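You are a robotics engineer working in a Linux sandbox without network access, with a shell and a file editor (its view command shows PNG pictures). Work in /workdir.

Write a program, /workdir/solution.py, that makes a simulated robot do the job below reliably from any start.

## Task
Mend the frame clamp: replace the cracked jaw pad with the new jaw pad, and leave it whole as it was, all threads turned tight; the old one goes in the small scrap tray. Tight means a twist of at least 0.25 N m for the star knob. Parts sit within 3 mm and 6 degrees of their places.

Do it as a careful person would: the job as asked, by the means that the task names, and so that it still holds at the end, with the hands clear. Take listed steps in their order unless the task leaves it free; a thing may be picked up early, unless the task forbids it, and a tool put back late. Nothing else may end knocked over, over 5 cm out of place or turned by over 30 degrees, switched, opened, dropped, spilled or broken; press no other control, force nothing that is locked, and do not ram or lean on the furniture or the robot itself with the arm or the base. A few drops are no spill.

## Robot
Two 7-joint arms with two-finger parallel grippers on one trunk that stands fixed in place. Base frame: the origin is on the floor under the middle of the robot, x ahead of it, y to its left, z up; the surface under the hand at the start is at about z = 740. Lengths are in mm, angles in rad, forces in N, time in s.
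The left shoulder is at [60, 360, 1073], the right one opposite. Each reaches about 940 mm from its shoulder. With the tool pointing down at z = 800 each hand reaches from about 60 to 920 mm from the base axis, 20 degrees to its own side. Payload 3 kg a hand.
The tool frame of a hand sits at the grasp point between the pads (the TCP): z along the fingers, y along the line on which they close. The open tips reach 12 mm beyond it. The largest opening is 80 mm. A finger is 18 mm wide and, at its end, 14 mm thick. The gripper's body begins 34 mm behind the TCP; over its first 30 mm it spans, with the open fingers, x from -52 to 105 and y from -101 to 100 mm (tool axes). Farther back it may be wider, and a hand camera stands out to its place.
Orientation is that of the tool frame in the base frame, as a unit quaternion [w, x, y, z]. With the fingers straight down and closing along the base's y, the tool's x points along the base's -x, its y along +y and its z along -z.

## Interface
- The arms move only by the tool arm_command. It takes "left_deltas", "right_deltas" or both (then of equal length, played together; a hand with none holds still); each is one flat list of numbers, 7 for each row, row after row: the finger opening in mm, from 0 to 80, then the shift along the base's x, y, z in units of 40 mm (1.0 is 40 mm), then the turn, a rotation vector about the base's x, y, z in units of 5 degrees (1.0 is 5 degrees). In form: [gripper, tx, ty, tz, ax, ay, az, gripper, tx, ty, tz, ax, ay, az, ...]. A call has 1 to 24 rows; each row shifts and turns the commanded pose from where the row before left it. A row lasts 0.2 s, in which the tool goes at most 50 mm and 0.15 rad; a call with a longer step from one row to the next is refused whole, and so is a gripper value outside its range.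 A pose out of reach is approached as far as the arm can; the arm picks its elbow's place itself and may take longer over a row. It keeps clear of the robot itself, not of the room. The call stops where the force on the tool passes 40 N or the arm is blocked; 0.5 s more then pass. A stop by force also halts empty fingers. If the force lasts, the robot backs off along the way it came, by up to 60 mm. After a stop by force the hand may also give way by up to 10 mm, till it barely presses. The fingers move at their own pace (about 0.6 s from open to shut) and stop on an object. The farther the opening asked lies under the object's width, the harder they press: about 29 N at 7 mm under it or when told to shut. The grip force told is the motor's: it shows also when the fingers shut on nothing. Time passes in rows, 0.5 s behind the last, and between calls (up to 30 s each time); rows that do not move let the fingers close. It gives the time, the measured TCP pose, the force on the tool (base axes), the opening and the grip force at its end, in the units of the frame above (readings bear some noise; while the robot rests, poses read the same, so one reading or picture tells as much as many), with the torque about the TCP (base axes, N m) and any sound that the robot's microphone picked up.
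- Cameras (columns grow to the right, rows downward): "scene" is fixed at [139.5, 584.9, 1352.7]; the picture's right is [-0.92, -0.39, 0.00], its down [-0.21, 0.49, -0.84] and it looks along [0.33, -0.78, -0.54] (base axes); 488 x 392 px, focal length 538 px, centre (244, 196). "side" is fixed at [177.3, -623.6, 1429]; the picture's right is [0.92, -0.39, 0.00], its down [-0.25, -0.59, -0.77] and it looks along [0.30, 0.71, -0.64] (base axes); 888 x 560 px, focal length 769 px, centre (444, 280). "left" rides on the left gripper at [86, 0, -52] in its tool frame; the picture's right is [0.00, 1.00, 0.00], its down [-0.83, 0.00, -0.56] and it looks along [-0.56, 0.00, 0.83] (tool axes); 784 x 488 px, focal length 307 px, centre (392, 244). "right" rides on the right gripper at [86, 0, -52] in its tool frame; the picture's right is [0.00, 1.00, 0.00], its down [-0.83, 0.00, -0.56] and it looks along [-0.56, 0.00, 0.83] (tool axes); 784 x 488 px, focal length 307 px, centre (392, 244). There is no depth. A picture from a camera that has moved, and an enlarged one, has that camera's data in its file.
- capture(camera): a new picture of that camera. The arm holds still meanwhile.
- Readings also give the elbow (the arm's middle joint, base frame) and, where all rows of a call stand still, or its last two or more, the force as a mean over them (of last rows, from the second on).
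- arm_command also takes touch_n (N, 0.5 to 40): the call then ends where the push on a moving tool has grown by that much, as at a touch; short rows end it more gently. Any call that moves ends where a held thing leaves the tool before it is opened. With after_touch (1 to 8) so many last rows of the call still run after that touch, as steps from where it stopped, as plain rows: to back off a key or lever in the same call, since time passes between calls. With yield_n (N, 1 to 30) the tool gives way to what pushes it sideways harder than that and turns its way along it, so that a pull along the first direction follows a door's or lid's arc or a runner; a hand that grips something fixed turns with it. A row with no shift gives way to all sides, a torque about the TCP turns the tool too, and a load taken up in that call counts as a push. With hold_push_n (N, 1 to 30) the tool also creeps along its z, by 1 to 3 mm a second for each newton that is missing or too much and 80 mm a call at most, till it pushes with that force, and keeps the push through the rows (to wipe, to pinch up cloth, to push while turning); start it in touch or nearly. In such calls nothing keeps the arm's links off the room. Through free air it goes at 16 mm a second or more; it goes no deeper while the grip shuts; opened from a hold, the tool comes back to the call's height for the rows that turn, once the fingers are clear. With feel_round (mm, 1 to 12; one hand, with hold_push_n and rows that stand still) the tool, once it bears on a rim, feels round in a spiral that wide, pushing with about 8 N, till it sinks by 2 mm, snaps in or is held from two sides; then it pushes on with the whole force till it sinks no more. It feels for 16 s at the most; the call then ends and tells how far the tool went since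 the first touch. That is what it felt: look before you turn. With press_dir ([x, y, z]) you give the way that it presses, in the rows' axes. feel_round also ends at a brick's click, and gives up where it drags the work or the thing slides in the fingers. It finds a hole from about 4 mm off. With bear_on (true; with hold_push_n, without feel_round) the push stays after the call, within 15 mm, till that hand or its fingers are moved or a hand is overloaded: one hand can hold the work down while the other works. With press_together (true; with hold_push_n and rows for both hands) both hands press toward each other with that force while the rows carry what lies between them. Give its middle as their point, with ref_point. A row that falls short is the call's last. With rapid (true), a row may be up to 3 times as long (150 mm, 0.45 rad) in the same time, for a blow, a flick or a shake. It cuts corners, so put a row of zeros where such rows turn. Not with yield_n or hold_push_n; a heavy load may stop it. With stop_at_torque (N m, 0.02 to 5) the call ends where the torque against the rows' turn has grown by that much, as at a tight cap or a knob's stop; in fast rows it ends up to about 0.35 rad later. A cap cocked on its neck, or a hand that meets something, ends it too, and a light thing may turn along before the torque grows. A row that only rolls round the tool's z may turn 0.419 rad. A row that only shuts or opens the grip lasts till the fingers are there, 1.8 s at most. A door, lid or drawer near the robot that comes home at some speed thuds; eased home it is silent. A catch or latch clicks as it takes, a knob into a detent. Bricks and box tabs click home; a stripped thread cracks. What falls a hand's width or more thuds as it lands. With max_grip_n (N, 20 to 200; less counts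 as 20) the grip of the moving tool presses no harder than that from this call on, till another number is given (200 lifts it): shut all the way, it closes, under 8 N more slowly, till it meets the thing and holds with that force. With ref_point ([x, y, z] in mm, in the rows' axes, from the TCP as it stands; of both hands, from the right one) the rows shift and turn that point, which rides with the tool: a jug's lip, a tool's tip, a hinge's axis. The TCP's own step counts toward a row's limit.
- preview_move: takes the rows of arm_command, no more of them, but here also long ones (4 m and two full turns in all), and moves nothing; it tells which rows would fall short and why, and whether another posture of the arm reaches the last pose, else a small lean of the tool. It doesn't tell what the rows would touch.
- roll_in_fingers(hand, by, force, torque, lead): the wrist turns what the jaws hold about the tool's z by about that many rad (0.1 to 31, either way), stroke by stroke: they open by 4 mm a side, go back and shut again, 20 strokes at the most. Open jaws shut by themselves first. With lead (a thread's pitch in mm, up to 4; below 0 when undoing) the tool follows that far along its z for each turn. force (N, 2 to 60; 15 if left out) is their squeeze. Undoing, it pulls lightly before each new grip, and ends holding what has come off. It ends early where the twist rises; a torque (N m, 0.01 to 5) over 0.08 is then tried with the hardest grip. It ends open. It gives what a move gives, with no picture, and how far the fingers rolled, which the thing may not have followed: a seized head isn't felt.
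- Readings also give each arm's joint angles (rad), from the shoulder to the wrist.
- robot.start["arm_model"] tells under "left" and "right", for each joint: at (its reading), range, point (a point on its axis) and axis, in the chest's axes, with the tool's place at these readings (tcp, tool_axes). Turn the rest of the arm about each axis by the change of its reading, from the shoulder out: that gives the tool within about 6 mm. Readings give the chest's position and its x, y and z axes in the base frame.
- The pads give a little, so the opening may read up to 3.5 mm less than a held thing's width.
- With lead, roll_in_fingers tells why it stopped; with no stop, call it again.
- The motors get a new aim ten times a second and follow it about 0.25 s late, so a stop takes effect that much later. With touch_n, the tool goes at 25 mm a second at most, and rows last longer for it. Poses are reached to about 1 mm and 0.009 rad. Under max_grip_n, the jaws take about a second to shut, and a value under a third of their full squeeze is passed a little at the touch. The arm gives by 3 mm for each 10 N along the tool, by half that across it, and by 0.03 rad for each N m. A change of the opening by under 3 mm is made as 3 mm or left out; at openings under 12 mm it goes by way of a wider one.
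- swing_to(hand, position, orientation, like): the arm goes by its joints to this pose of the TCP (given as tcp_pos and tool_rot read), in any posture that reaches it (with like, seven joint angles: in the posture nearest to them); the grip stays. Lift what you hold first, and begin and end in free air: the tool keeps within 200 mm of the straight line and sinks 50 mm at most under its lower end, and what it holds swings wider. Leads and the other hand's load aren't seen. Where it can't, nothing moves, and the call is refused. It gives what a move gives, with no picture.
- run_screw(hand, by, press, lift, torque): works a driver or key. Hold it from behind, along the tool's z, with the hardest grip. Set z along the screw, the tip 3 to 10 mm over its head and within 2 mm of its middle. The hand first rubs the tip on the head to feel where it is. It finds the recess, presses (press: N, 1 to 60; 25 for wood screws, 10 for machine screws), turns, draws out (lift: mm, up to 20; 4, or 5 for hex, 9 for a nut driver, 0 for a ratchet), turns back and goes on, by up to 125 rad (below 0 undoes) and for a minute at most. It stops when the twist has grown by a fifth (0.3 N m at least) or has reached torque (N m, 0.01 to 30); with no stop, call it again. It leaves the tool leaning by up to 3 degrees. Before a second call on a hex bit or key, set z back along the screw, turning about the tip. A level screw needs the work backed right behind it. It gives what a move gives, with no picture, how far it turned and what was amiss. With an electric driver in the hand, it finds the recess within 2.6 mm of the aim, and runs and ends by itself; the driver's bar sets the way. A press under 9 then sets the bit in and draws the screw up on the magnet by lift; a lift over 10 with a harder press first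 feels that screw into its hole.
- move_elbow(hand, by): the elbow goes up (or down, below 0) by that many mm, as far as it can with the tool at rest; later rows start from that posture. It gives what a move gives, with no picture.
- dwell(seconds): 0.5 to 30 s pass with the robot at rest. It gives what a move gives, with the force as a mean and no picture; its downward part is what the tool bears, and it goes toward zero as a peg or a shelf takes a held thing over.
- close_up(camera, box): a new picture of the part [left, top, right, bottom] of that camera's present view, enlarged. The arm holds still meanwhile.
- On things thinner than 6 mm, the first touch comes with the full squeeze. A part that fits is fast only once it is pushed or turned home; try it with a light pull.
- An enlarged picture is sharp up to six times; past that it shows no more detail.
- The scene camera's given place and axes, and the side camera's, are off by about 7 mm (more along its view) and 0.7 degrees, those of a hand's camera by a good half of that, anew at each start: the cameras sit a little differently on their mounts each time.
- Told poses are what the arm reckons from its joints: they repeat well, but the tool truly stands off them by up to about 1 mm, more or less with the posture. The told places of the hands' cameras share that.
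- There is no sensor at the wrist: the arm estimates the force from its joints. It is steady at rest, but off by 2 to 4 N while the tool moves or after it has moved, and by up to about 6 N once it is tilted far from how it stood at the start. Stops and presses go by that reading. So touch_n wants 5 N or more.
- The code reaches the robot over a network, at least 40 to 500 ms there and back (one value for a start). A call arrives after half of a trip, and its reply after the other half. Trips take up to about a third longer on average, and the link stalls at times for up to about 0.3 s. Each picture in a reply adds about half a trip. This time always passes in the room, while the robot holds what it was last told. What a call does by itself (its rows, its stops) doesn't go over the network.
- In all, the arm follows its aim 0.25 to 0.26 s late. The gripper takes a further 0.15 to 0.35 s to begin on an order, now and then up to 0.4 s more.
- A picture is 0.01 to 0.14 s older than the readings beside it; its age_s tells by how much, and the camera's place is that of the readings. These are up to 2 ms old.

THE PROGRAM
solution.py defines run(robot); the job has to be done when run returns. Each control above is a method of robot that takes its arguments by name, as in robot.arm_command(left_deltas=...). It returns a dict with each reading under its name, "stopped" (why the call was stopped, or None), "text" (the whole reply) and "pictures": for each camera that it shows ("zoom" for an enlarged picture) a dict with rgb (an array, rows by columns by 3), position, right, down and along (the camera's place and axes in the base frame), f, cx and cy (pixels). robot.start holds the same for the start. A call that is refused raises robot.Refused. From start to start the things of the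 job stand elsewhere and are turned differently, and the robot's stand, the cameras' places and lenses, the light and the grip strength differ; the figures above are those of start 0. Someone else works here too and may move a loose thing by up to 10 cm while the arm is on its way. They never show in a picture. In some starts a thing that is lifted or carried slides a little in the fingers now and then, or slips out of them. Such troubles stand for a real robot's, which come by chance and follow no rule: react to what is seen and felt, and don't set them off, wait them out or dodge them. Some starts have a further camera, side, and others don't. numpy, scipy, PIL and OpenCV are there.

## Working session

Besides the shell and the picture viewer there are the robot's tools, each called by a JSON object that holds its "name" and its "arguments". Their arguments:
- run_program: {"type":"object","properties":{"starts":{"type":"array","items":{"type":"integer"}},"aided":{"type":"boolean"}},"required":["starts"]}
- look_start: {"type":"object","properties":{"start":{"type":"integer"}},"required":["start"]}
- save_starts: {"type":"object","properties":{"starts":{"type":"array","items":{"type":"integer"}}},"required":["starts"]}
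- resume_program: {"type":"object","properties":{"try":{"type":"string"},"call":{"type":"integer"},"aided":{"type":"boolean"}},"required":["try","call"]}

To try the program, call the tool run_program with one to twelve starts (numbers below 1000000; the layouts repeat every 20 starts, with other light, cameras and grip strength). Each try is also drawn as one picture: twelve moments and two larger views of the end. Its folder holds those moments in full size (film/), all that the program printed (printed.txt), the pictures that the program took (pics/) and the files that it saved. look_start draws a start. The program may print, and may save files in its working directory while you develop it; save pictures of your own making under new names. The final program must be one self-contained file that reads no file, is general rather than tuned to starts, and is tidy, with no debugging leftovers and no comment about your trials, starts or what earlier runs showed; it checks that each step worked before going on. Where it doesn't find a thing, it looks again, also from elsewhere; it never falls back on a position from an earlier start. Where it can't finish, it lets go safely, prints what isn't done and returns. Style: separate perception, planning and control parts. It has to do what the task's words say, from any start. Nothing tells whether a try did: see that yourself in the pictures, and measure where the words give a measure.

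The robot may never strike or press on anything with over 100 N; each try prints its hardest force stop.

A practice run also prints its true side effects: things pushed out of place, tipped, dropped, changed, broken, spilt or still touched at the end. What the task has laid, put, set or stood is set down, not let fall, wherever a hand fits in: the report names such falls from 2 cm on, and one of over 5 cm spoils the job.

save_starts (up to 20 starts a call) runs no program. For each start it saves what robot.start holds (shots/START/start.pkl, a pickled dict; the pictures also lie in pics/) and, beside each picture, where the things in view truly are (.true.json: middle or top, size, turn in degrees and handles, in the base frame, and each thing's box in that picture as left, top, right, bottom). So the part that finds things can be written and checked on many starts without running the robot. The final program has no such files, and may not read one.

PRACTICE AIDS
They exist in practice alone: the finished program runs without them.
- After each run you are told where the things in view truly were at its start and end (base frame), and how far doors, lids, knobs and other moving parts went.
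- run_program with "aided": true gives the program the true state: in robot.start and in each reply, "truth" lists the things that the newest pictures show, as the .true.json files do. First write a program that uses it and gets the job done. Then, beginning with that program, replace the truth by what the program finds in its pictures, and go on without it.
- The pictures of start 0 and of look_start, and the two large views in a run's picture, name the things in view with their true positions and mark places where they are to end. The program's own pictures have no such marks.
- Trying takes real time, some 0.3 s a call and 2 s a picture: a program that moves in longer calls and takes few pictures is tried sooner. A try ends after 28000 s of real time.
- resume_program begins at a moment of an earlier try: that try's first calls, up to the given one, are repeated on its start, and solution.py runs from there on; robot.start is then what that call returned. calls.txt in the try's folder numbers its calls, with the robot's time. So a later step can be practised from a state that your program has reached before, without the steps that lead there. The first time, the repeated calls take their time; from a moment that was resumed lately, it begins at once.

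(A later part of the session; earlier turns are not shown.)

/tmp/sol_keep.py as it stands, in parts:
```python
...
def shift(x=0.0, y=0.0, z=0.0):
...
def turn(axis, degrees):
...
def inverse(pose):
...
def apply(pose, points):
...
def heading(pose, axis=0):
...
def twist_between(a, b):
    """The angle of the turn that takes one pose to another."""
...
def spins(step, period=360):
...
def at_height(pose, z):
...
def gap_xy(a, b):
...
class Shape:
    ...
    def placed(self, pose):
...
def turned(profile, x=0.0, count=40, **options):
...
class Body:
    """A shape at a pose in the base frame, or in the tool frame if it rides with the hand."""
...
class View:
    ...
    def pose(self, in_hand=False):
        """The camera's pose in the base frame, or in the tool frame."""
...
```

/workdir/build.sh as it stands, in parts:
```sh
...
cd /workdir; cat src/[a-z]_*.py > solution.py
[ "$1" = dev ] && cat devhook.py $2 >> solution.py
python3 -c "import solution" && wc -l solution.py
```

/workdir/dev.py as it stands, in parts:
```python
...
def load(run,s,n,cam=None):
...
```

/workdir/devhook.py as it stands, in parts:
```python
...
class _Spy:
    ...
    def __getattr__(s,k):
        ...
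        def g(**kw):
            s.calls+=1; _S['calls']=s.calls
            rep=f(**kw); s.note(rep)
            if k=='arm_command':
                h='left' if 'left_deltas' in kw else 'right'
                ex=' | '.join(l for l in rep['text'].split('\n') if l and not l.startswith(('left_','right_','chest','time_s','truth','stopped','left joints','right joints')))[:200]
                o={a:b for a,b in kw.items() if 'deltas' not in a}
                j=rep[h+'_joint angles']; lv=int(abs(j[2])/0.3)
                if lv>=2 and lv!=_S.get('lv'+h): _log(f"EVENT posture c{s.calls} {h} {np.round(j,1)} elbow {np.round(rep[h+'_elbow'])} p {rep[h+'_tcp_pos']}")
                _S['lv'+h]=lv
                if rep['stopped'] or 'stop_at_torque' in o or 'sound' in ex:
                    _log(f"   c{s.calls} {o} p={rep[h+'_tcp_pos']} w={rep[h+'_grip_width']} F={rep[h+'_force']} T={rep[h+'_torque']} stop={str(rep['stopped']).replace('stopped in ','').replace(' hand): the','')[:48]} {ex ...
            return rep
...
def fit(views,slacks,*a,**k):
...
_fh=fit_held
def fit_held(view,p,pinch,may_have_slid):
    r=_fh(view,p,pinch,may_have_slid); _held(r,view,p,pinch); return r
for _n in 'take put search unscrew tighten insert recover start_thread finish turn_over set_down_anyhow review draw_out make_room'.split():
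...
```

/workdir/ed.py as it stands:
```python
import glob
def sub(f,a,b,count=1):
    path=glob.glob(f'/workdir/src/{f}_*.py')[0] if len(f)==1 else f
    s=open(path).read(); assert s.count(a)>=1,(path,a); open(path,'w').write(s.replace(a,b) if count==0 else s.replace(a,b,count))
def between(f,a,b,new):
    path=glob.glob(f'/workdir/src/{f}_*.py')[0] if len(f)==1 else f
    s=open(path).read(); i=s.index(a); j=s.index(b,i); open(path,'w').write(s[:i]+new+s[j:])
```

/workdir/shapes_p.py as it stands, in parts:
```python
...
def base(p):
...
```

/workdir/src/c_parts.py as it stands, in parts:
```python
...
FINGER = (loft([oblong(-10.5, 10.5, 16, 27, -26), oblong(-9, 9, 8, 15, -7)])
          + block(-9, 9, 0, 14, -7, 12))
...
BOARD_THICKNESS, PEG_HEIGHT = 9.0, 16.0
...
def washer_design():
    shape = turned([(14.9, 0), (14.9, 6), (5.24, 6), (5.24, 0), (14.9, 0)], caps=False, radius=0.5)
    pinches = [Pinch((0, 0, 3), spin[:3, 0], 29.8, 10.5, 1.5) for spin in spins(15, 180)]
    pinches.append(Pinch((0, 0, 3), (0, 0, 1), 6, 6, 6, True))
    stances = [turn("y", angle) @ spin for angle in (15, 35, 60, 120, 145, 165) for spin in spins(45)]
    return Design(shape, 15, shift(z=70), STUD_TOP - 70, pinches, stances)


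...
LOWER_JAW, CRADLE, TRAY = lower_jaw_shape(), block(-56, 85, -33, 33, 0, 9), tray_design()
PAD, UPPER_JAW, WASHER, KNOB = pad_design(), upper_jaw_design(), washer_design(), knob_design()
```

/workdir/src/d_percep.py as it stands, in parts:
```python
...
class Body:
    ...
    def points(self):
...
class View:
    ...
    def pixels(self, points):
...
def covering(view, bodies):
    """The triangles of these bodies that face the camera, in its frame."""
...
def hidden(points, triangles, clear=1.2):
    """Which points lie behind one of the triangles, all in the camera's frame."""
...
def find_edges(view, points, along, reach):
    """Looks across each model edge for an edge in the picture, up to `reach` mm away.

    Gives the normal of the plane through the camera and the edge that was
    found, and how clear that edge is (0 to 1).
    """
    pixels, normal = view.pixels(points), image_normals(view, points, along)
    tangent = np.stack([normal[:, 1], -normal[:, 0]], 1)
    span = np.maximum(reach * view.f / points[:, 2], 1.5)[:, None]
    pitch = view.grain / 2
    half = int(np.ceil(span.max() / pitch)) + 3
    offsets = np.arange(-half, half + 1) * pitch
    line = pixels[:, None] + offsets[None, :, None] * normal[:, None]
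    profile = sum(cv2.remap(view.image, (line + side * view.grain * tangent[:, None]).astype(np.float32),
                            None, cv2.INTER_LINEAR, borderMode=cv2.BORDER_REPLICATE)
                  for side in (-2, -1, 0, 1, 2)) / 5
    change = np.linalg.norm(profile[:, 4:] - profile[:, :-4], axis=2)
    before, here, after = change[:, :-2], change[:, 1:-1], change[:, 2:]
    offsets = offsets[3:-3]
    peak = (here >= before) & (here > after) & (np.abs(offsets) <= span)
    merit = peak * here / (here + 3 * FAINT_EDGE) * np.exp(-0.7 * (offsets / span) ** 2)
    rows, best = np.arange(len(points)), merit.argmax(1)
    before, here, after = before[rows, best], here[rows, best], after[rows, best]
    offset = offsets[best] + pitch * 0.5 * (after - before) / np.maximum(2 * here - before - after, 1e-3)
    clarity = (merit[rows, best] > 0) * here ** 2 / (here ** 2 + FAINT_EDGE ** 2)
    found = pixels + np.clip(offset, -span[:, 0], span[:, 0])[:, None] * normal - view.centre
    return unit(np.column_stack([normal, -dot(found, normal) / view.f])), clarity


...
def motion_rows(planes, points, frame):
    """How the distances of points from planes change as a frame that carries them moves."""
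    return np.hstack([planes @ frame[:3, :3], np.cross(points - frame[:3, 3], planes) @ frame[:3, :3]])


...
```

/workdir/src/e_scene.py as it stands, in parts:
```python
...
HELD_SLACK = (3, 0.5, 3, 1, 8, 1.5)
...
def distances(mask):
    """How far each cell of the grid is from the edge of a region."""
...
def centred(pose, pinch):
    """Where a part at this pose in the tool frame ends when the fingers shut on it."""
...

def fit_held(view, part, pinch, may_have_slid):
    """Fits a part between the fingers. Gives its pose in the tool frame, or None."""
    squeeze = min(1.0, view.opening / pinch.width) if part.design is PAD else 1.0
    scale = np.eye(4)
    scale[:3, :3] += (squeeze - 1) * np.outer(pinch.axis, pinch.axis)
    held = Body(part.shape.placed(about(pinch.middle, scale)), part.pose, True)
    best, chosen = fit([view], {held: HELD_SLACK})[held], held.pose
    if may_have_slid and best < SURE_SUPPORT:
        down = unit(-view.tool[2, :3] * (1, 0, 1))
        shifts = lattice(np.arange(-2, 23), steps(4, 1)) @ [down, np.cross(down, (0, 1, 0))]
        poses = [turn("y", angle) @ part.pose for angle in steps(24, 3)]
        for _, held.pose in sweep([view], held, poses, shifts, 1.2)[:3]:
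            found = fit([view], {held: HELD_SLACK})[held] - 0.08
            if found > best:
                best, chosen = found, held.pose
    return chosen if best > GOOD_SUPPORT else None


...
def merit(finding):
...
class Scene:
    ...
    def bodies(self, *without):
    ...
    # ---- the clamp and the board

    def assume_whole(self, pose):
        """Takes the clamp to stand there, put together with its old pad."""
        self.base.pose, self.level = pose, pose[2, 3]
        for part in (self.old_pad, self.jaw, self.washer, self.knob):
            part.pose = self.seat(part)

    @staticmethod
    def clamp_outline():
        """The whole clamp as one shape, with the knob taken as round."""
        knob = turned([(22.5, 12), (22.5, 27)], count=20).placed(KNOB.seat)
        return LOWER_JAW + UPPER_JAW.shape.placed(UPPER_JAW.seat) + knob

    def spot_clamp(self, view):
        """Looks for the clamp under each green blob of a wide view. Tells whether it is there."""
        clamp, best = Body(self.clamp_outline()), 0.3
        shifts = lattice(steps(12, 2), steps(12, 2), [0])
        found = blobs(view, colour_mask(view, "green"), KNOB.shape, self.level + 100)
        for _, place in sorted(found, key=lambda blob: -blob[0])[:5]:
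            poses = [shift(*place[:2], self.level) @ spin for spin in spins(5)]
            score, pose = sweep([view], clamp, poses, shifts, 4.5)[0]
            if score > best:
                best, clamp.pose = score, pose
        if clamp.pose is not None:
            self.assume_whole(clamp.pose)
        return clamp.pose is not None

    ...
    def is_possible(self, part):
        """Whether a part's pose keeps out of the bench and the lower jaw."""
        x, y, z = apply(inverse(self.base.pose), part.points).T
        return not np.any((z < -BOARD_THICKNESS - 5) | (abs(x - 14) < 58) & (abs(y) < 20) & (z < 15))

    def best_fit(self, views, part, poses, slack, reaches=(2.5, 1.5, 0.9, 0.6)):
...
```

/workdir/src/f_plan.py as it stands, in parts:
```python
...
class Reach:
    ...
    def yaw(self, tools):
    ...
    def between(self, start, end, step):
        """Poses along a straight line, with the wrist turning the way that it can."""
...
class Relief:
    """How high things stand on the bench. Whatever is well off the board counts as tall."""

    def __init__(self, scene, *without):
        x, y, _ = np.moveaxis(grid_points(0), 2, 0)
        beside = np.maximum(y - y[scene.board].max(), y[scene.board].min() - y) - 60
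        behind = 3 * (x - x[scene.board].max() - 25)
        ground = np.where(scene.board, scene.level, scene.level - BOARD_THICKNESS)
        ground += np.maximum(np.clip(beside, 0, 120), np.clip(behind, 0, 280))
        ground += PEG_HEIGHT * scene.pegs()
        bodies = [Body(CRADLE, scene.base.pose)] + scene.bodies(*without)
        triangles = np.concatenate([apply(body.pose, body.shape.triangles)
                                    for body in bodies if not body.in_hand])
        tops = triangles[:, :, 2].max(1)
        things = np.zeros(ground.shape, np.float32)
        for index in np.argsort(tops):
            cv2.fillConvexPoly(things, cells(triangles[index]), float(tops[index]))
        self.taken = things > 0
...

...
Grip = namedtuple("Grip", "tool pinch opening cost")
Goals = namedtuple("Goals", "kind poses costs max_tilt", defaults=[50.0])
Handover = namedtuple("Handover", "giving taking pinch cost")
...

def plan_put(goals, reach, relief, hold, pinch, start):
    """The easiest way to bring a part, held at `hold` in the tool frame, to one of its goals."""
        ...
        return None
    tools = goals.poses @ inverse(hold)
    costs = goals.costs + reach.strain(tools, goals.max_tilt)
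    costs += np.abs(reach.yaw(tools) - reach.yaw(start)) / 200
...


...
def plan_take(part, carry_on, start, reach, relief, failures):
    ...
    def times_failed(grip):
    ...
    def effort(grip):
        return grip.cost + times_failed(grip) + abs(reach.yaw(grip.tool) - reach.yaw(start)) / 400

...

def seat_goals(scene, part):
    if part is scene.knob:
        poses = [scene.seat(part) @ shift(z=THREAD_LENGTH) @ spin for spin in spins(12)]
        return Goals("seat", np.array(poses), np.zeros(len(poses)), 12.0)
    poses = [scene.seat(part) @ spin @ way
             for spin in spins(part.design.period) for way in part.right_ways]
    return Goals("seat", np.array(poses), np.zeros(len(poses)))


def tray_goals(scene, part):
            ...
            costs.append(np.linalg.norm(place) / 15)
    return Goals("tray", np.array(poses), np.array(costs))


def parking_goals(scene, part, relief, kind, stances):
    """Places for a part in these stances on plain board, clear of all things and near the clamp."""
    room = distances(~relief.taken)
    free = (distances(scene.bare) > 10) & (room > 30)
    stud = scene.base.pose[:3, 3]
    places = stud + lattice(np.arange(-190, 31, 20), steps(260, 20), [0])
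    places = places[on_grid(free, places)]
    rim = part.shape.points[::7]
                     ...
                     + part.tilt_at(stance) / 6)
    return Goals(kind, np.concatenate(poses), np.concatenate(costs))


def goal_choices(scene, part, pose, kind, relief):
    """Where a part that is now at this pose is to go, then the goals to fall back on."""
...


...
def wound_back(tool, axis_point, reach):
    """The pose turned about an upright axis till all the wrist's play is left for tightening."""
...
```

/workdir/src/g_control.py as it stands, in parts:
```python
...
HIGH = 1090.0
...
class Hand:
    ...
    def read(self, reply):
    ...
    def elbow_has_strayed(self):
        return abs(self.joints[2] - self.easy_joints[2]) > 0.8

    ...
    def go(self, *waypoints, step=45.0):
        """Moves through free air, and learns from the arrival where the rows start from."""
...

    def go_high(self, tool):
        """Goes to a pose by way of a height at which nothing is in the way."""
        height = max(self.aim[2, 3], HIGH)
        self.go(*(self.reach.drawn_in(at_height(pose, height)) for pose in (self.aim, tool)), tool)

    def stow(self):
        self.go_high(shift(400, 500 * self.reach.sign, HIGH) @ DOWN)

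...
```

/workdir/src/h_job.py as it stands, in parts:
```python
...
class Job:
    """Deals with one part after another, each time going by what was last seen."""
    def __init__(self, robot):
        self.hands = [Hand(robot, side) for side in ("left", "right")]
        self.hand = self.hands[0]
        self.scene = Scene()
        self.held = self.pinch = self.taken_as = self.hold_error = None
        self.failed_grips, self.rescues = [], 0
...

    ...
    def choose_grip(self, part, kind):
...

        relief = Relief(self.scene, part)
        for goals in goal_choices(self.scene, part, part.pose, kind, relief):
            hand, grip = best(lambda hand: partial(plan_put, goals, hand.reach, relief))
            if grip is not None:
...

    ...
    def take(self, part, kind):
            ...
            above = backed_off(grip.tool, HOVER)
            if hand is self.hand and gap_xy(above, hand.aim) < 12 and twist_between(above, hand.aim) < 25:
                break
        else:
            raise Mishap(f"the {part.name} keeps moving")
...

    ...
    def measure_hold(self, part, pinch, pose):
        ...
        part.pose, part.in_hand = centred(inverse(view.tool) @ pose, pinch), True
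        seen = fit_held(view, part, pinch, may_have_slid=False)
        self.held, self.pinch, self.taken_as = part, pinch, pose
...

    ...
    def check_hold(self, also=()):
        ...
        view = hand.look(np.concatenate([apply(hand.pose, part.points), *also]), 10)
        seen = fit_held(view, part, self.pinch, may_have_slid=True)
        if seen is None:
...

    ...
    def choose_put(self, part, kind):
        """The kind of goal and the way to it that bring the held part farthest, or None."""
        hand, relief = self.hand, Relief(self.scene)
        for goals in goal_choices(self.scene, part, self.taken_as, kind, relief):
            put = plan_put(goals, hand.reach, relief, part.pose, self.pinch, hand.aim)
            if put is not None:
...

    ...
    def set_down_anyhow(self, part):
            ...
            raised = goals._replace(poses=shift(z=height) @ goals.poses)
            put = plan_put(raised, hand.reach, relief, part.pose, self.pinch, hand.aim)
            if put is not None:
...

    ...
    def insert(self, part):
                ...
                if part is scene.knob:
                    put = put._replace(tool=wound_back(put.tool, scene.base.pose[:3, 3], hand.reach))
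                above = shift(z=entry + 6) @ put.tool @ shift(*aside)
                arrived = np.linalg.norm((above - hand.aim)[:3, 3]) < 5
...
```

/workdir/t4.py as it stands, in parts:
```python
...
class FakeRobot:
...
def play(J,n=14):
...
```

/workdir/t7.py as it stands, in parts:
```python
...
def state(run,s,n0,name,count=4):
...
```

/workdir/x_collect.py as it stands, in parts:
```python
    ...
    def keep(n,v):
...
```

View /workdir/v/a.png

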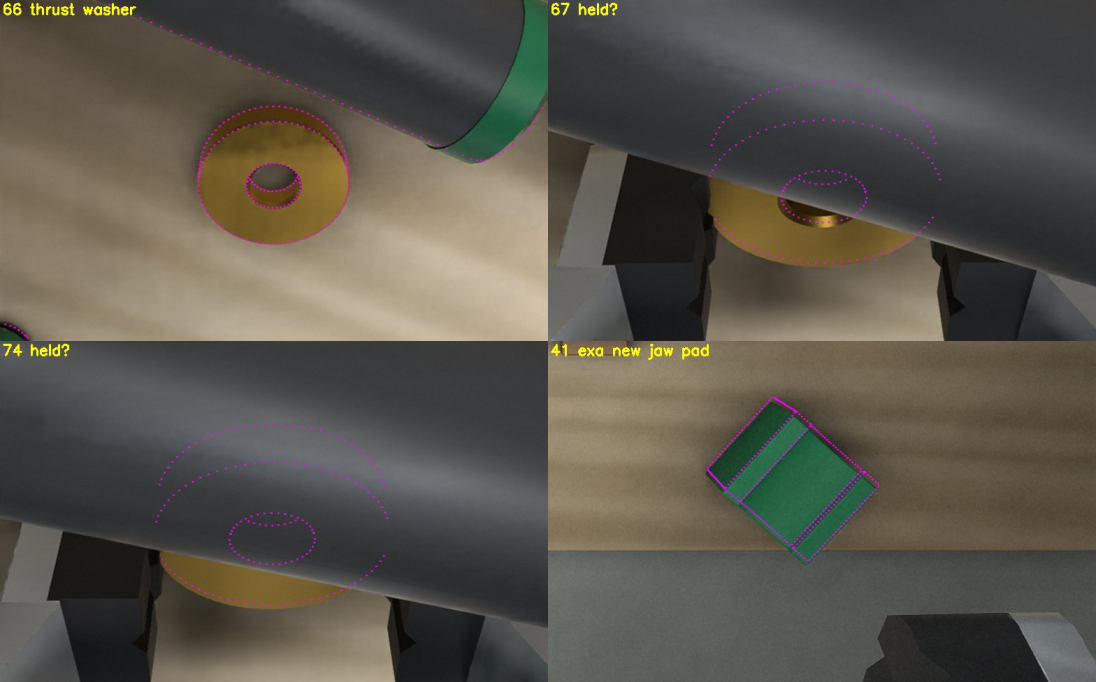

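```bash
cd /workdir && sed -n 95,174p src/d_percep.py; sed -n 237,306p src/d_percep.py; cat > solution.py <<'E'
def run(robot):
    s=robot.start
    print([s[k] for k in ('time_s','left_tcp_pos','left_joint angles','left_elbow')])
E
```

```text
        """Products of the picture's gradients, and how clear an edge each pixel lies on."""
        smooth = cv2.GaussianBlur(self.image, (0, 0), 0.6 * self.grain)
        gx, gy = (cv2.Sobel(smooth, cv2.CV_32F, *order) * float(self.grain / 3) for order in ((1, 0), (0, 1)))
        xx, xy, yy = dot(gx, gx), dot(gx, gy), dot(gy, gy)
        return xx, xy, yy, (xx + yy) / (xx + yy + (1.5 * FAINT_EDGE) ** 2)

    def edge_maps(self, tolerance, mask):
        """For each of eight directions, how clear an edge there is within some pixels."""
        xx, xy, yy, clarity = self.slopes
        disc = cv2.getStructuringElement(cv2.MORPH_ELLIPSE, (2 * int(tolerance / 2) + 1,) * 2)
        maps = []
        for angle in np.arange(8) * np.pi / 8:
            c, s = float(np.cos(angle)), float(np.sin(angle))
            share = (c * c * xx + 2 * c * s * xy + s * s * yy) / (xx + yy + 1e-3)
            maps.append(cv2.GaussianBlur(cv2.dilate(mask * clarity * share ** 4, disc), (0, 0), tolerance / 2))
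        return np.stack(maps)


def covering(view, bodies):
    """The triangles of these bodies that face the camera, in its frame."""
    triangles = np.concatenate([np.zeros((0, 3, 3))]
                               + [apply(view.seen(body), body.shape.triangles) for body in bodies])
    a, b, c = triangles.transpose(1, 0, 2)
    return triangles[dot(np.cross(b - a, c - a), a) < 0]


def hidden(points, triangles, clear=1.2):
    """Which points lie behind one of the triangles, all in the camera's frame."""
    a, b, c = triangles.transpose(1, 0, 2)
    normals = np.cross(b - a, c - a)
    inside = (points @ np.cross(a, b).T <= 0) & (points @ np.cross(b, c).T <= 0)
    inside &= points @ np.cross(c, a).T <= 0
    i, k = np.nonzero(inside)
    share = dot(a[k], normals[k]) / np.minimum(dot(points[i], normals[k]), -1e-9)
    behind = (share > 0) & ((1 - share) * np.linalg.norm(points[i], axis=1) > clear)
    return np.bincount(i[behind], minlength=len(points)) > 0


def visible_edges(view, body, others):
    """The edge points of a body that a view shows among the others, in the camera's frame.

    Gives the points, their directions, and the weight of each: the length
    that it stands for, halved where it is no outline.
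    """
    pose = view.seen(body)
    edges = body.shape.edges
    sight = inverse(pose)[:3, 3] - edges[:, :3]
    front_a, front_b = dot(edges[:, 6:9], sight) > 0, dot(edges[:, 9:12], sight) > 0
    outline = front_a != front_b
    keep = outline | (front_a & (edges[:, 14] > 0))
    edges, sight, outline = edges[keep], unit(sight[keep]), outline[keep]
    along, radius = edges[:, 3:6], edges[:, 13:14]
    middle = unit(edges[:, 6:9] + edges[:, 9:12])
    across = np.cross(along, sight)
    length = edges[:, 12] * np.linalg.norm(across, axis=1)
    across = unit(across) * np.sign(dot(across, middle))[:, None]
    axis = edges[:, :3] - radius * middle / np.maximum(dot(middle, edges[:, 6:9]), 0.5)[:, None]
    points = apply(pose, axis + radius * np.where(outline[:, None], across, middle))
    keep = (points[:, 2] > 10) & view.shows(view.pixels(points)) & (length > 0.05)
    if len(body.shape.triangles):
        keep[keep] = ~hidden(apply(pose, edges[keep, :3]), covering(view, [body]), 2.5)
        keep[keep] = ~hidden(points[keep], covering(view, [b for b in others if b is not body] + view.fingers))
    return points[keep], along[keep] @ pose[:3, :3].T, (length * np.where(outline, 1.0, 0.5))[keep]


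def image_normals(view, points, along):
    tangent = unit(view.pixels(points + 0.1 * along) - view.pixels(points))
    return np.stack([-tangent[:, 1], tangent[:, 0]], 1)


def edge_match(view, maps, body, shifts, others):
    """The length of a body's edges that a view bears out at each shift, and their whole length."""
    points, along, weight = visible_edges(view, body, others)
    normals = image_normals(view, points, along)
    direction = np.round(np.arctan2(normals[:, 1], normals[:, 0]) * 8 / np.pi).astype(int) % 8
    pixels = view.pixels(points + (shifts @ view.pose(body.in_hand)[:3, :3])[:, None])
    u, v = np.moveaxis(np.clip(pixels.round().astype(int), 0, view.size - 1), 2, 0)
    return maps[direction, v, u] @ weight, weight.sum()


def fit(views, slacks, others=(), reaches=(2.5, 1.5, 0.9, 0.6), gauges=()):
    """Moves each body in `slacks` until its edges lie on those in the pictures.

    `gauges` are views of the fingers; with them the camera's mount is fitted too.
    Gives each body's support: the share of its visible edges that the pictures confirm.
    """
    unknowns = dict(slacks)
    if gauges:
        unknowns[gauges[0].camera] = MOUNT_SLACK
    if len(views) > 1:
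        unknowns.update({view: ARM_SLACK for view in views})
    column = {owner: 6 * i for i, owner in enumerate(unknowns)}
    sigma = np.concatenate([[*slack[:3], *np.radians(slack[3:])] for slack in unknowns.values()])
    stiffness, travelled = 1 / np.maximum(sigma, 1e-5) ** 2, np.zeros(len(sigma))
    pairs = [(view, body) for view in views for body in slacks]
    pairs += [(view, Body(finger_marks(view.opening), np.eye(4), True)) for view in gauges]
    everything = list(dict.fromkeys([*slacks, *others]))
    for reach in reaches:
        sights = [sight_edges(view, body, everything, reach) for view, body in pairs]
        for _ in range(4):
            normal, pull = np.diag(stiffness), -stiffness * travelled
            for view, body, local, planes, weight, clarity in sights:
                points = apply(view.seen(body), local)
                miss = dot(planes, points)
                rows = np.zeros((len(points), len(sigma)))
                frame = inverse(view.pose(body.in_hand)) @ shift(*body.middle)
                by_camera = -motion_rows(planes, points, np.eye(4))
                for owner, change in ((body, motion_rows(planes, points, frame)), (view.camera, by_camera),
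                                      (None if body.in_hand else view, by_camera)):
                    if owner in column:
                        rows[:, column[owner]:column[owner] + 6] = change
                trust = weight * clarity / (1 + (miss / (0.35 * reach)) ** 2) / EDGE_SPREAD ** 2
                normal += rows.T @ (rows * trust[:, None])
                pull -= rows.T @ (trust * miss)
            step = np.linalg.solve(normal, pull)
            travelled += step
            for owner, first in column.items():
                motion = shift(*step[first:first + 3]) @ rotation(step[first + 3:first + 6])
                if isinstance(owner, Body):
                    owner.pose = about(owner.middle, motion) @ owner.pose
                elif isinstance(owner, View):
                    owner.drift = owner.drift @ motion
                else:
                    owner.correction = owner.correction @ motion
    supports = {body: support([sight for sight in sights if sight.body is body]) for body in slacks}
    if gauges:
        supports[gauges[0].camera] = support(sights[-len(gauges):])
    return supports


def support(sights):
    confirmed = 0.0
    for view, body, local, planes, weight, clarity in sights:
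        points = apply(view.seen(body), local)
        close = np.abs(dot(planes, points)) < np.maximum(0.4, 0.8 * points[:, 2] / view.f)
        confirmed += np.sum(weight * clarity * close)
    return confirmed / max(sum(sight.weight.sum() for sight in sights), 25.0)


def calibrate_on_fingers(gauges):
    """Finds the camera's mount from views of the fingers. Gives the support."""
    view, camera = gauges[-1], gauges[-1].camera
    camera.correction = np.eye(4)
    marks = Body(finger_marks(view.opening), in_hand=True)
    shifts = lattice(steps(12, 0.7), steps(12, 0.7), steps(18.5, 1.3)) @ MOUNT[:3, :3].T
    _, pose = sweep([view], marks, [np.eye(4)], shifts, 0.7)[0]
    camera.correction = inverse(MOUNT) @ inverse(pose) @ MOUNT
    return fit([], {}, reaches=(1.5, 1.2, 0.8, 0.5), gauges=gauges)[camera]
```

{"name": "resume_program", "arguments": {"try": "031_start22", "call": 249}}

```text
start 22: the program ran to its end; ended at 449 s after 0 calls; force stops 0; side effects: clamp knob is still touched; picture: runs/041_start22/film.png
truly, at the start (base frame, mm): new jaw pad middle [497.0, 148.0, 764.0], turned 159.0 degrees; clamp upper jaw middle [590.0, -67.0, 810.0], turned -90.0 degrees; thrust washer middle [590.0, -81.0, 822.0], turned -90.0 degrees; star knob middle [589.0, -81.0, 839.0], turned -90.0 degrees; cracked jaw pad middle [590.0, -30.0, 784.0], turned -90.0 degrees; clamp scrap top [620.0, -285.0, 753.0], turned -90.0 degrees; green crew t-shirt middle [744.0, 459.0, 797.0], its own corners (two of the hem, then the upper outer ends) [[652.0, 495.0, 746.0], [691.0, 465.0, 745.0], [636.0, 370.0, 754.0], [655.0, 430.0, 745.0]], the middle of its top edge [782.0, 454.0, 841.0], 11% lying open; small scrap tray middle [620.0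, -285.0, 763.0], turned -90.0 degrees; shirt basket middle [740.0, 460.0, 762.0], turned 90.0 degrees; clamp lower jaw middle [590.0, -103.0, 792.0], turned -90.0 degrees; frame clamp kit board middle [545.0, -80.0, 751.0], turned -90.0 degrees
truly, at the end (base frame, mm): new jaw pad middle [590.0, -28.0, 784.0], turned 90.0 degrees; clamp upper jaw middle [590.0, -65.0, 810.0], turned -90.0 degrees; thrust washer middle [590.0, -80.0, 822.0], turned -121.0 degrees; star knob middle [493.0, 62.0, 792.0], turned -144.0 degrees; cracked jaw pad middle [619.0, -284.0, 768.0], turned -30.0 degrees; clamp scrap top [620.0, -285.0, 753.0], turned -90.0 degrees; frame clamp kit board middle [545.0, -80.0, 751.0], turned -90.0 degrees; clamp lower jaw middle [590.0, -102.0, 792.0], turned -90.0 degrees; small scrap tray middle [620.0, -285.0, 763.0], turned -90.0 degrees; frame clamp leaflet middle [882.0, -111.0, 873.0], turned -87.0 degrees
[449.3, [490.1, 62.0, 792.0], [2.637, -0.897, -2.098, 2.199, -1.152, 0.799, 0.705], [333.0, 428.7, 1238.0]]
```

```bash
cd /workdir && cat > /tmp/e1.py <<'E'
from ed import *
sub('g','return abs(self.joints[2] - self.easy_joints[2]) > 0.8','return abs(self.joints[2] - self.easy_joints[2]) > 1.1')
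between('g','    def go_high(self','    def stow(self','''    def go_high(self, tool):
        """Goes to a pose by way of a height at which nothing is in the way."""
        corners = at_height(self.aim, max(self.aim[2, 3], HIGH - 140)), at_height(tool, HIGH)
        self.go(*map(self.reach.drawn_in, corners), tool)

''')
# occluders in the hold fit
sub('e','def fit_held(view, part, pinch, may_have_slid):','def fit_held(view, part, pinch, others, may_have_slid):')
sub('e','best, chosen = fit([view], {held: HELD_SLACK})[held], held.pose','best, chosen = fit([view], {held: HELD_SLACK}, others)[held], held.pose')
sub('e','found = fit([view], {held: HELD_SLACK})[held] - 0.08','found = fit([view], {held: HELD_SLACK}, others)[held] - 0.08')
sub('h','seen = fit_held(view, part, pinch, may_have_slid=False)','seen = fit_held(view, part, pinch, self.scene.bodies(part), may_have_slid=False)')
sub('h','seen = fit_held(view, part, self.pinch, may_have_slid=True)','seen = fit_held(view, part, self.pinch, self.scene.bodies(part), may_have_slid=True)')
# goals carry their relief
sub('f','''    """How high things stand on the bench. Whatever is well off the board counts as tall."""

    def __init__(self, scene, *without):
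''','''    """How high things stand on the bench. Whatever is well off the board counts as tall."""

    def __init__(self, scene, *without, with_whole_clamp=False):
''')
sub('f','''        triangles = np.concatenate([apply(body.pose, body.shape.triangles)
''','''        if with_whole_clamp:
            bodies.append(Body(WHOLE_CLAMP, scene.base.pose))
        triangles = np.concatenate([apply(body.pose, body.shape.triangles)
''')
between('e','    @staticmethod\n    def clamp_outline','    def spot_clamp','')
s=open('src/e_scene.py').read().replace('self.clamp_outline()','WHOLE_CLAMP'); open('src/e_scene.py','w').write(s)
s=open('src/c_parts.py').read().rstrip('\n')+'''
ROUND_KNOB = turned([(22.5, 12), (22.5, 27)], count=20)
WHOLE_CLAMP = LOWER_JAW + UPPER_JAW.shape.placed(UPPER_JAW.seat) + ROUND_KNOB.placed(KNOB.seat)


'''; open('src/c_parts.py','w').write(s)
sub('f','Goals = namedtuple("Goals", "kind poses costs max_tilt", defaults=[50.0])','Goals = namedtuple("Goals", "kind poses costs relief max_tilt", defaults=[50.0])')
sub('f','def plan_put(goals, reach, relief, hold, pinch, start):','def plan_put(goals, reach, hold, pinch, start):')
sub('f','''    tools = goals.poses @ inverse(hold)
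''','''    tools, relief = goals.poses @ inverse(hold), goals.relief
''')
sub('f','def seat_goals(scene, part):','def seat_goals(scene, part):\n    relief = Relief(scene, part)')
sub('f','np.zeros(len(poses)), 12.0)','np.zeros(len(poses)), relief, 12.0)')
sub('f','return Goals("seat", np.array(poses), np.zeros(len(poses)))','return Goals("seat", np.array(poses), np.zeros(len(poses)), relief, 25.0)')
sub('f','return Goals("tray", np.array(poses), np.array(costs))','return Goals("tray", np.array(poses), np.array(costs), Relief(scene, part))')
between('f','def parking_goals(','    room = distances(~relief.taken)','''def parking_goals(scene, part, kind, stances):
    """Places for a part in these stances on plain board, clear of all things and near the clamp.

    The hand can get at them also when the clamp has been put together.
    """
    relief = Relief(scene, part, with_whole_clamp=True)
''')
sub('f','return Goals(kind, np.concatenate(poses), np.concatenate(costs))','return Goals(kind, np.concatenate(poses), np.concatenate(costs), relief)')
s=open('src/f_plan.py').read().replace('parking_goals(scene, part, relief, ','parking_goals(scene, part, ').replace('def goal_choices(scene, part, pose, kind, relief)','def goal_choices(scene, part, pose, kind)')
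open('src/f_plan.py','w').write(s)
sub('h','goal_choices(self.scene, part, part.pose, kind, relief)','goal_choices(self.scene, part, part.pose, kind)')
sub('h','partial(plan_put, goals, hand.reach, relief)','partial(plan_put, goals, hand.reach)')
sub('h','''        hand, relief = self.hand, Relief(self.scene)
        for goals in goal_choices(self.scene, part, self.taken_as, kind, relief):
            put = plan_put(goals, hand.reach, relief, part.pose''','''        hand = self.hand
        for goals in goal_choices(self.scene, part, self.taken_as, kind):
            put = plan_put(goals, hand.reach, part.pose''')
sub('h','''        hand, relief = self.hand, Relief(self.scene)
        goals = parking_goals(self.scene, part, relief, "tumble"''','''        hand = self.hand
        goals = parking_goals(self.scene, part, "tumble"''')
sub('h','plan_put(raised, hand.reach, relief, part.pose','plan_put(raised, hand.reach, part.pose')
# failed grips weigh more
sub('f','return grip.cost + times_failed(grip) + abs(reach.yaw(grip.tool) - reach.yaw(start)) / 400','''turning = abs(reach.yaw(grip.tool) - reach.yaw(start))
        return grip.cost + 3 * times_failed(grip) + turning / 400''')
s=open('devhook.py').read().replace("def fit_held(view,p,pinch,may_have_slid):\n    r=_fh(view,p,pinch,may_have_slid)","def fit_held(view,p,pinch,others,may_have_slid):\n    r=_fh(view,p,pinch,others,may_have_slid)").replace("lv=int(abs(j[2])/0.3)\n                if lv>=2","lv=int(abs(j[2])/0.55)\n                if lv>=2")
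open('devhook.py','w').write(s)
E
PYTHONPATH=.:$PYTHONPATH python3 /tmp/e1.py; export PYTHONPATH=.:$PYTHONPATH; (python3 t4.py > /tmp/o0 2>&1 & cat > /tmp/a.py <<'E'
from t7 import *
from t4 import *
for a in ((40,28,41,'new_pad'),(40,32,63,'jaw'),(40,32,75,'jaw'),(40,22,58,'washer')):
    sc,p=state(*a); J=Job(FakeRobot()); J.scene=sc; print(a,play(J),flush=True)
for n in (67,74,81):
    v,sc,tr=load(40,22,n); p=sc.washer; pin=WASHER.pinches[0]; p.pose=inverse(v.tool)@p.pose; p.in_hand=True
    pin=max(WASHER.pinches[:-1],key=lambda q:abs((p.pose[:3,:3]@q.axis)[1])); p.pose=centred(p.pose,pin)
    h=Body(p.shape,p.pose,True); print(fit([v],{h:HELD_SLACK},sc.bodies(p))[h],h.middle-p.middle)
E
python3 /tmp/a.py > /tmp/o1 2>&1; wait); cat /tmp/o0 /tmp/o1
```

```text
1  knob>board washer>board jaw>board cracked>tray new>seat jaw>seat washer>seat knob>seat 3s
2  knob>board washer>board jaw>board cracked/t20>tray/t20 new>seat jaw>seat washer>seat knob>seat 4s
3  knob>board washer>board jaw>board cracked>tray new>seat jaw>seat washer>seat knob>seat 7s
4  knob>board washer>board jaw>board cracked>tray new>board new>seat jaw>seat washer>seat knob>seat 5s
5  knob>board washer>board jaw>board cracked>tray new>seat jaw>seat washer>seat knob>seat 3s
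6  knob>board washer>board jaw>board cracked>tray new>seat jaw>seat washer>seat knob>seat 3s
7  knob>board washer>board jaw>board cracked>tray new>seat jaw>seat washer>seat knob>seat 3s
8  knob>board washer>board jaw>board cracked>tray new>seat jaw>seat washer>seat knob>seat 6s
9  knob>board washer>board jaw>board cracked>tray new>seat jaw>seat washer>seat knob>seat 6s
10  knob>board washer>board jaw>board cracked/t10>tray/t10 new/t20>seat/t20 jaw>seat washer>seat knob>seat 5s
11  knob>board washer>board jaw>board cracked>tray new>seat jaw>seat washer>seat knob>seat 3s
12  knob>board washer>board jaw>board cracked/t10>tray/t10 new>board new>seat jaw>seat washer>seat knob>seat 6s
(40, 28, 41, 'new_pad')  new/t20>board/t20 new>seat jaw>seat washer>seat knob>seat
(40, 32, 63, 'jaw')  DRAGl/t35[-82.  22.] jaw/t5>seat washer>seat knob>seat
(40, 32, 75, 'jaw')  ROOM['new jaw pad'] new>board jawm/t10>board/t10 new>seat jaw>seat washer>seat knob>seat
(40, 22, 58, 'washer')  ROOM['upper jaw'] jaw>board washer>board jaw>seat washer>seat knob>OVER>board knob>seat
0.9429703176445774 [-0.4 -0.2 -0.5]
0.9569906120573852 [-0.2 -0.1 -0.5]
0.9630250831565158 [-0.1  0.1 -0.2]
```

```bash
cd /workdir && cat src/a_geom.py; sed -n 1,95p src/d_percep.py; cat build.sh; awk 'length>100 {print FILENAME":"FNR": "length}' src/*.py; python3 -m pyflakes --version 2>&1 | head -1
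```

```text
"""Mend the frame clamp: swap the cracked jaw pad for the new one.

Parts of this file: geometry, models, perception, planning, control, the job.
Lengths are in mm and angles in degrees; a pose is a 4 x 4 matrix.
"""
import contextlib
import itertools
from collections import namedtuple
from functools import cached_property, partial

import cv2
import numpy as np
from scipy.spatial import ConvexHull
from scipy.spatial.distance import cdist
from scipy.spatial.transform import Rotation


# ============================================================== geometry

UP = np.array([0.0, 0.0, 1.0])


def shift(x=0.0, y=0.0, z=0.0):
    pose = np.eye(4)
    pose[:3, 3] = x, y, z
    return pose


def turn(axis, degrees):
    pose = np.eye(4)
    pose[:3, :3] = Rotation.from_euler(axis, degrees, degrees=True).as_matrix()
    return pose


def rotation(vector):
    """The turn given by a rotation vector (rad)."""
    pose = np.eye(4)
    pose[:3, :3] = Rotation.from_rotvec(vector).as_matrix()
    return pose


def about(point, motion):
    """The same motion, made about a point."""
    return shift(*point) @ motion @ shift(*-np.asarray(point, float))


def inverse(pose):
    return np.linalg.inv(pose)


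def apply(pose, points):
    return np.asarray(points, float) @ pose[:3, :3].T + pose[:3, 3]


def rotation_vector(matrix):
    return Rotation.from_matrix(matrix[:3, :3]).as_rotvec()


def unit(vectors):
    return vectors / np.maximum(np.linalg.norm(vectors, axis=-1, keepdims=True), 1e-9)


def dot(a, b):
    return np.sum(a * b, axis=-1)


def wrap(angle, period=360.0):
    return (angle + period / 2) % period - period / 2


def heading(pose, axis=0):
    return float(np.degrees(np.arctan2(pose[1, axis], pose[0, axis])))


def angle_between(a, b):
    return float(np.degrees(np.arccos(np.clip(dot(unit(a), unit(b)), -1, 1))))


def lean(pose):
    """How far the z axis of a pose is from straight up."""
    return angle_between(pose[:3, 2], UP)


def twist_between(a, b):
    """The angle of the turn that takes one pose to another."""
    return float(np.degrees(np.linalg.norm(rotation_vector(inverse(a) @ b))))


def alignment(direction, wanted):
    """The least turn that takes one direction to another."""
    axis = unit(np.cross(direction, wanted))
    return rotation(axis * np.radians(angle_between(direction, wanted)))


def spins(step, period=360):
    return [turn("z", angle) for angle in np.arange(0, period, step)]


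def all_turns(step, period):
    """Orientations about `step` apart, for a thing that repeats after `period` about its z axis."""
    return [yaw @ turn("y", tilt) @ spin for tilt in np.linspace(0, 180, round(180 / step) + 1)
            for yaw in spins(step / max(np.sin(np.radians(tilt)), 1e-3))
            for spin in spins(step, period)]


def lattice(*axes):
    return np.array(list(itertools.product(*axes)), float)


def at_height(pose, z):
    return shift(z=z - pose[2, 3]) @ pose


def gap_xy(a, b):
    return float(np.linalg.norm(a[:2, 3] - b[:2, 3]))


def steps(reach, step):
    """Evenly spaced values to both sides of zero."""
    return step * np.arange(-int(reach / step), int(reach / step) + 1)


def meeting_point(origins, directions):
    """The point nearest to some lines."""
    across = np.eye(3) - directions[:, :, None] * directions[:, None, :]
    return np.linalg.solve(across.sum(0), np.einsum("nij,nj->i", across, origins))


# ============================================================ perception

FAINT_EDGE = 7.0
EDGE_SPREAD = 0.8

# How far a fit may move something: along x, y, z (mm), then about them (degrees).
MOUNT_SLACK = (3, 3, 3, 0.6, 0.6, 0.6)
ARM_SLACK = (0.3, 0.3, 0.3, 0.04, 0.04, 0.04)


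class Body:
    """A shape at a pose in the base frame, or in the tool frame if it rides with the hand."""

    def __init__(self, shape, pose=None, in_hand=False):
        self.shape, self.pose, self.in_hand = shape, pose, in_hand

    @property
    def middle(self):
        return apply(self.pose, self.shape.middle)

    @property
    def points(self):
        return apply(self.pose, self.shape.points)


class Camera:
    """Where a hand's camera sits relative to its told place, and how the board looks to it."""

    def __init__(self):
        self.correction = np.eye(4)
        self.wood = np.array([5.0, 0.2, 0.27])


class View:
    """A picture of a hand's camera, with the fingers' opening at that moment."""

    def __init__(self, picture, camera, opening):
        self.rgb = picture["rgb"]
        self.size = np.array(self.rgb.shape[1::-1])
        self.f, self.centre = picture["f"], np.array([picture["cx"], picture["cy"]]) - 0.5
        axes = np.stack([picture[k] for k in ("right", "down", "along")], 1)
        self.told = shift(*picture["position"])
        self.told[:3, :3] = Rotation.from_matrix(axes).as_matrix()
        self.camera, self.opening, self.tool = camera, opening, self.told @ inverse(MOUNT)
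        self.fingers = [Body(FINGER, turn("z", side) @ shift(y=opening / 2), True) for side in (0, 180)]
        self.drift = np.eye(4)
        self.grain = max(0.8, 0.45 * self.f / HAND_FOCAL)
        self.image = cv2.GaussianBlur(np.sqrt(self.rgb.astype(np.float32) + 4) * 16, (0, 0), 0.8)

    def pose(self, in_hand=False):
        """The camera's pose in the base frame, or in the tool frame."""
        if in_hand:
            return MOUNT @ self.camera.correction
        return self.told @ self.drift @ self.camera.correction

    def seen(self, body):
        """A body's pose in the camera's frame."""
        return inverse(self.pose(body.in_hand)) @ body.pose

    def pixels(self, points):
        return self.centre + self.f * points[..., :2] / np.maximum(points[..., 2:], 1.0)

    def shows(self, pixels, margin=3):
        return np.all((pixels > margin) & (pixels < self.size - 1 - margin), axis=-1)

    def on_level(self, pixel, z):
        """The point at height z that a pixel shows."""
        pose = self.pose()
        ray = pose[:3, :3] @ np.append((np.asarray(pixel) - self.centre) / self.f, 1.0)
        return pose[:3, 3] + ray * (z - pose[2, 3]) / min(ray[2], -0.05)

    def project(self, points):
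        return self.pixels(apply(inverse(self.pose()), points))

    def scale_at(self, point, in_hand=False):
        """Pixels for each mm at a point."""
        return self.f / max(apply(inverse(self.pose(in_hand)), point)[2], 1.0)

    def silhouette(self, bodies):
        mask = np.zeros(self.rgb.shape[:2], np.uint8)
        triangles = covering(self, bodies)
        for corners in self.pixels(triangles[triangles[:, :, 2].min(1) > 5]).round().astype(np.int32):
            cv2.fillConvexPoly(mask, corners, 1)
        return mask.astype(bool)

    @cached_property
    def tints(self):
        """For each pixel: log brightness, log of red over green, log of green over blue."""
        smooth = cv2.GaussianBlur(self.rgb.astype(np.float32), (0, 0), self.grain)
        red, green, blue = np.moveaxis(np.log(smooth + 8), 2, 0)
        return np.stack([green, red - green, green - blue], 2)

    @cached_property
    def slopes(self):
        """Products of the picture's gradients, and how clear an edge each pixel lies on."""
#!/bin/bash
cd /workdir; cat src/[a-z]_*.py > solution.py
[ "$1" = dev ] && cat devhook.py $2 >> solution.py
python3 -c "import solution" && wc -l solution.py
src/c_parts.py:116: 102
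src/d_percep.py:45: 104
src/d_percep.py:82: 102
src/d_percep.py:97: 110
src/d_percep.py:109: 111
src/d_percep.py:156: 111
src/d_percep.py:206: 105
src/d_percep.py:216: 105
src/d_percep.py:234: 103
src/d_percep.py:264: 107
src/e_scene.py:291: 101
src/h_job.py:273: 106
src/h_job.py:467: 101
python3.13: No module named pyflakes
```

```bash
cd /workdir && cat > /tmp/e1.py <<'E'
from ed import *
sub('c','''    stances = [turn("y", angle) @ spin for angle in (15, 35, 60, 120, 145, 165) for spin in spins(45)]
''','''    stances = [turn("y", angle) @ spin
               for angle in (15, 35, 60, 120, 145, 165) for spin in spins(45)]
''')
sub('d','''        self.fingers = [Body(FINGER, turn("z", side) @ shift(y=opening / 2), True) for side in (0, 180)]
''','''        self.fingers = [Body(FINGER, spin @ shift(y=opening / 2), True) for spin in spins(180)]
''')
sub('d','''        for corners in self.pixels(triangles[triangles[:, :, 2].min(1) > 5]).round().astype(np.int32):
''','''        in_front = triangles[triangles[:, :, 2].min(1) > 5]
        for corners in self.pixels(in_front).round().astype(np.int32):
''')
sub('d','''        gx, gy = (cv2.Sobel(smooth, cv2.CV_32F, *order) * float(self.grain / 3) for order in ((1, 0), (0, 1)))
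''','''        gx, gy = (cv2.Sobel(smooth, cv2.CV_32F, *order) * float(self.grain / 3)
                  for order in ((1, 0), (0, 1)))
''')
sub('d','''            maps.append(cv2.GaussianBlur(cv2.dilate(mask * clarity * share ** 4, disc), (0, 0), tolerance / 2))
''','''            nearby = cv2.dilate(mask * clarity * share ** 4, disc)
            maps.append(cv2.GaussianBlur(nearby, (0, 0), tolerance / 2))
''')
sub('d','''        keep[keep] = ~hidden(points[keep], covering(view, [b for b in others if b is not body] + view.fingers))
''','''        others = [other for other in others if other is not body]
        keep[keep] = ~hidden(points[keep], covering(view, others + view.fingers))
''')
sub('d','''    profile = sum(cv2.remap(view.image, (line + side * view.grain * tangent[:, None]).astype(np.float32),
                            None, cv2.INTER_LINEAR, borderMode=cv2.BORDER_REPLICATE)
                  for side in (-2, -1, 0, 1, 2)) / 5
''','''    lines = [line + side * view.grain * tangent[:, None] for side in (-2, -1, 0, 1, 2)]
    profile = sum(cv2.remap(view.image, line.astype(np.float32), None, cv2.INTER_LINEAR,
                            borderMode=cv2.BORDER_REPLICATE) for line in lines) / len(lines)
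''')
sub('d','''    offset = offsets[best] + pitch * 0.5 * (after - before) / np.maximum(2 * here - before - after, 1e-3)
''','''    bend = np.maximum(2 * here - before - after, 1e-3)
    offset = offsets[best] + pitch * 0.5 * (after - before) / bend
''')
sub('d','''    return np.hstack([planes @ frame[:3, :3], np.cross(points - frame[:3, 3], planes) @ frame[:3, :3]])
''','''    axes, levers = frame[:3, :3], points - frame[:3, 3]
    return np.hstack([planes @ axes, np.cross(levers, planes) @ axes])
''')
sub('d','''                for owner, change in ((body, motion_rows(planes, points, frame)), (view.camera, by_camera),
                                      (None if body.in_hand else view, by_camera)):
''','''                for owner, change in ((body, motion_rows(planes, points, frame)),
                                      (view.camera, by_camera),
                                      (None if body.in_hand else view, by_camera)):
''')
sub('d','''    merit = peak''','''    appeal = peak''')
s=open('src/d_percep.py').read().replace('merit.argmax','appeal.argmax').replace('(merit[rows','(appeal[rows'); open('src/d_percep.py','w').write(s)
sub('e','''        return not np.any((z < -BOARD_THICKNESS - 5) | (abs(x - 14) < 58) & (abs(y) < 20) & (z < 15))
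''','''        in_jaw = (abs(x - 14) < 58) & (abs(y) < 20) & (z < 15)
        return not np.any(in_jaw | (z < -BOARD_THICKNESS - 5))
''')
sub('h','''            if hand is self.hand and gap_xy(above, hand.aim) < 12 and twist_between(above, hand.aim) < 25:
                break
''','''            is_near = gap_xy(above, hand.aim) < 12 and twist_between(above, hand.aim) < 25
            if hand is self.hand and is_near:
                break
''')
sub('h','''                    put = put._replace(tool=wound_back(put.tool, scene.base.pose[:3, 3], hand.reach))
''','''                    stud = scene.base.pose[:3, 3]
                    put = put._replace(tool=wound_back(put.tool, stud, hand.reach))
''')
sub('a','''def heading(pose, axis=0):
    return float(np.degrees(np.arctan2(pose[1, axis], pose[0, axis])))''','''def heading(pose):
    return float(np.degrees(np.arctan2(pose[1, 0], pose[0, 0])))''')
E
PYTHONPATH=.:$PYTHONPATH python3 /tmp/e1.py; ./build.sh; awk 'length>100 {print FILENAME":"FNR": "length}' src/*.py; grep -n "heading(.*,.*[01])" solution.py | head -3; python3 - <<'E'
import ast,re
src=open('/workdir/solution.py').read(); t=ast.parse(src)
names=[n.name for n in ast.walk(t) if isinstance(n,(ast.FunctionDef,ast.ClassDef))]
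names+=[x.id for n in t.body if isinstance(n,ast.Assign) for tt in n.targets for x in ast.walk(tt) if isinstance(x,ast.Name)]
names+=[n.attr for n in ast.walk(t) if isinstance(n,ast.Attribute) and isinstance(n.ctx,ast.Store)]
print([n for n in set(names) if len(re.findall(r'\b'+n+r'\b',src))<2])
# unused locals
for f in ast.walk(t):
    if isinstance(f,ast.FunctionDef):
        st={x.id for x in ast.walk(f) if isinstance(x,ast.Name) and isinstance(x.ctx,ast.Store)}|{a.arg for a in f.args.args}
        ld={x.id for x in ast.walk(f) if isinstance(x,ast.Name) and isinstance(x.ctx,ast.Load)}
        u=st-ld-{'_','self'}
        if u: print(f.name,u)
print(re.findall(r'\n\n\n\n+.*',src)[:10])
E
```

```text
2269 solution.py
['__add__']
plan_handover {'start'}
[]
```

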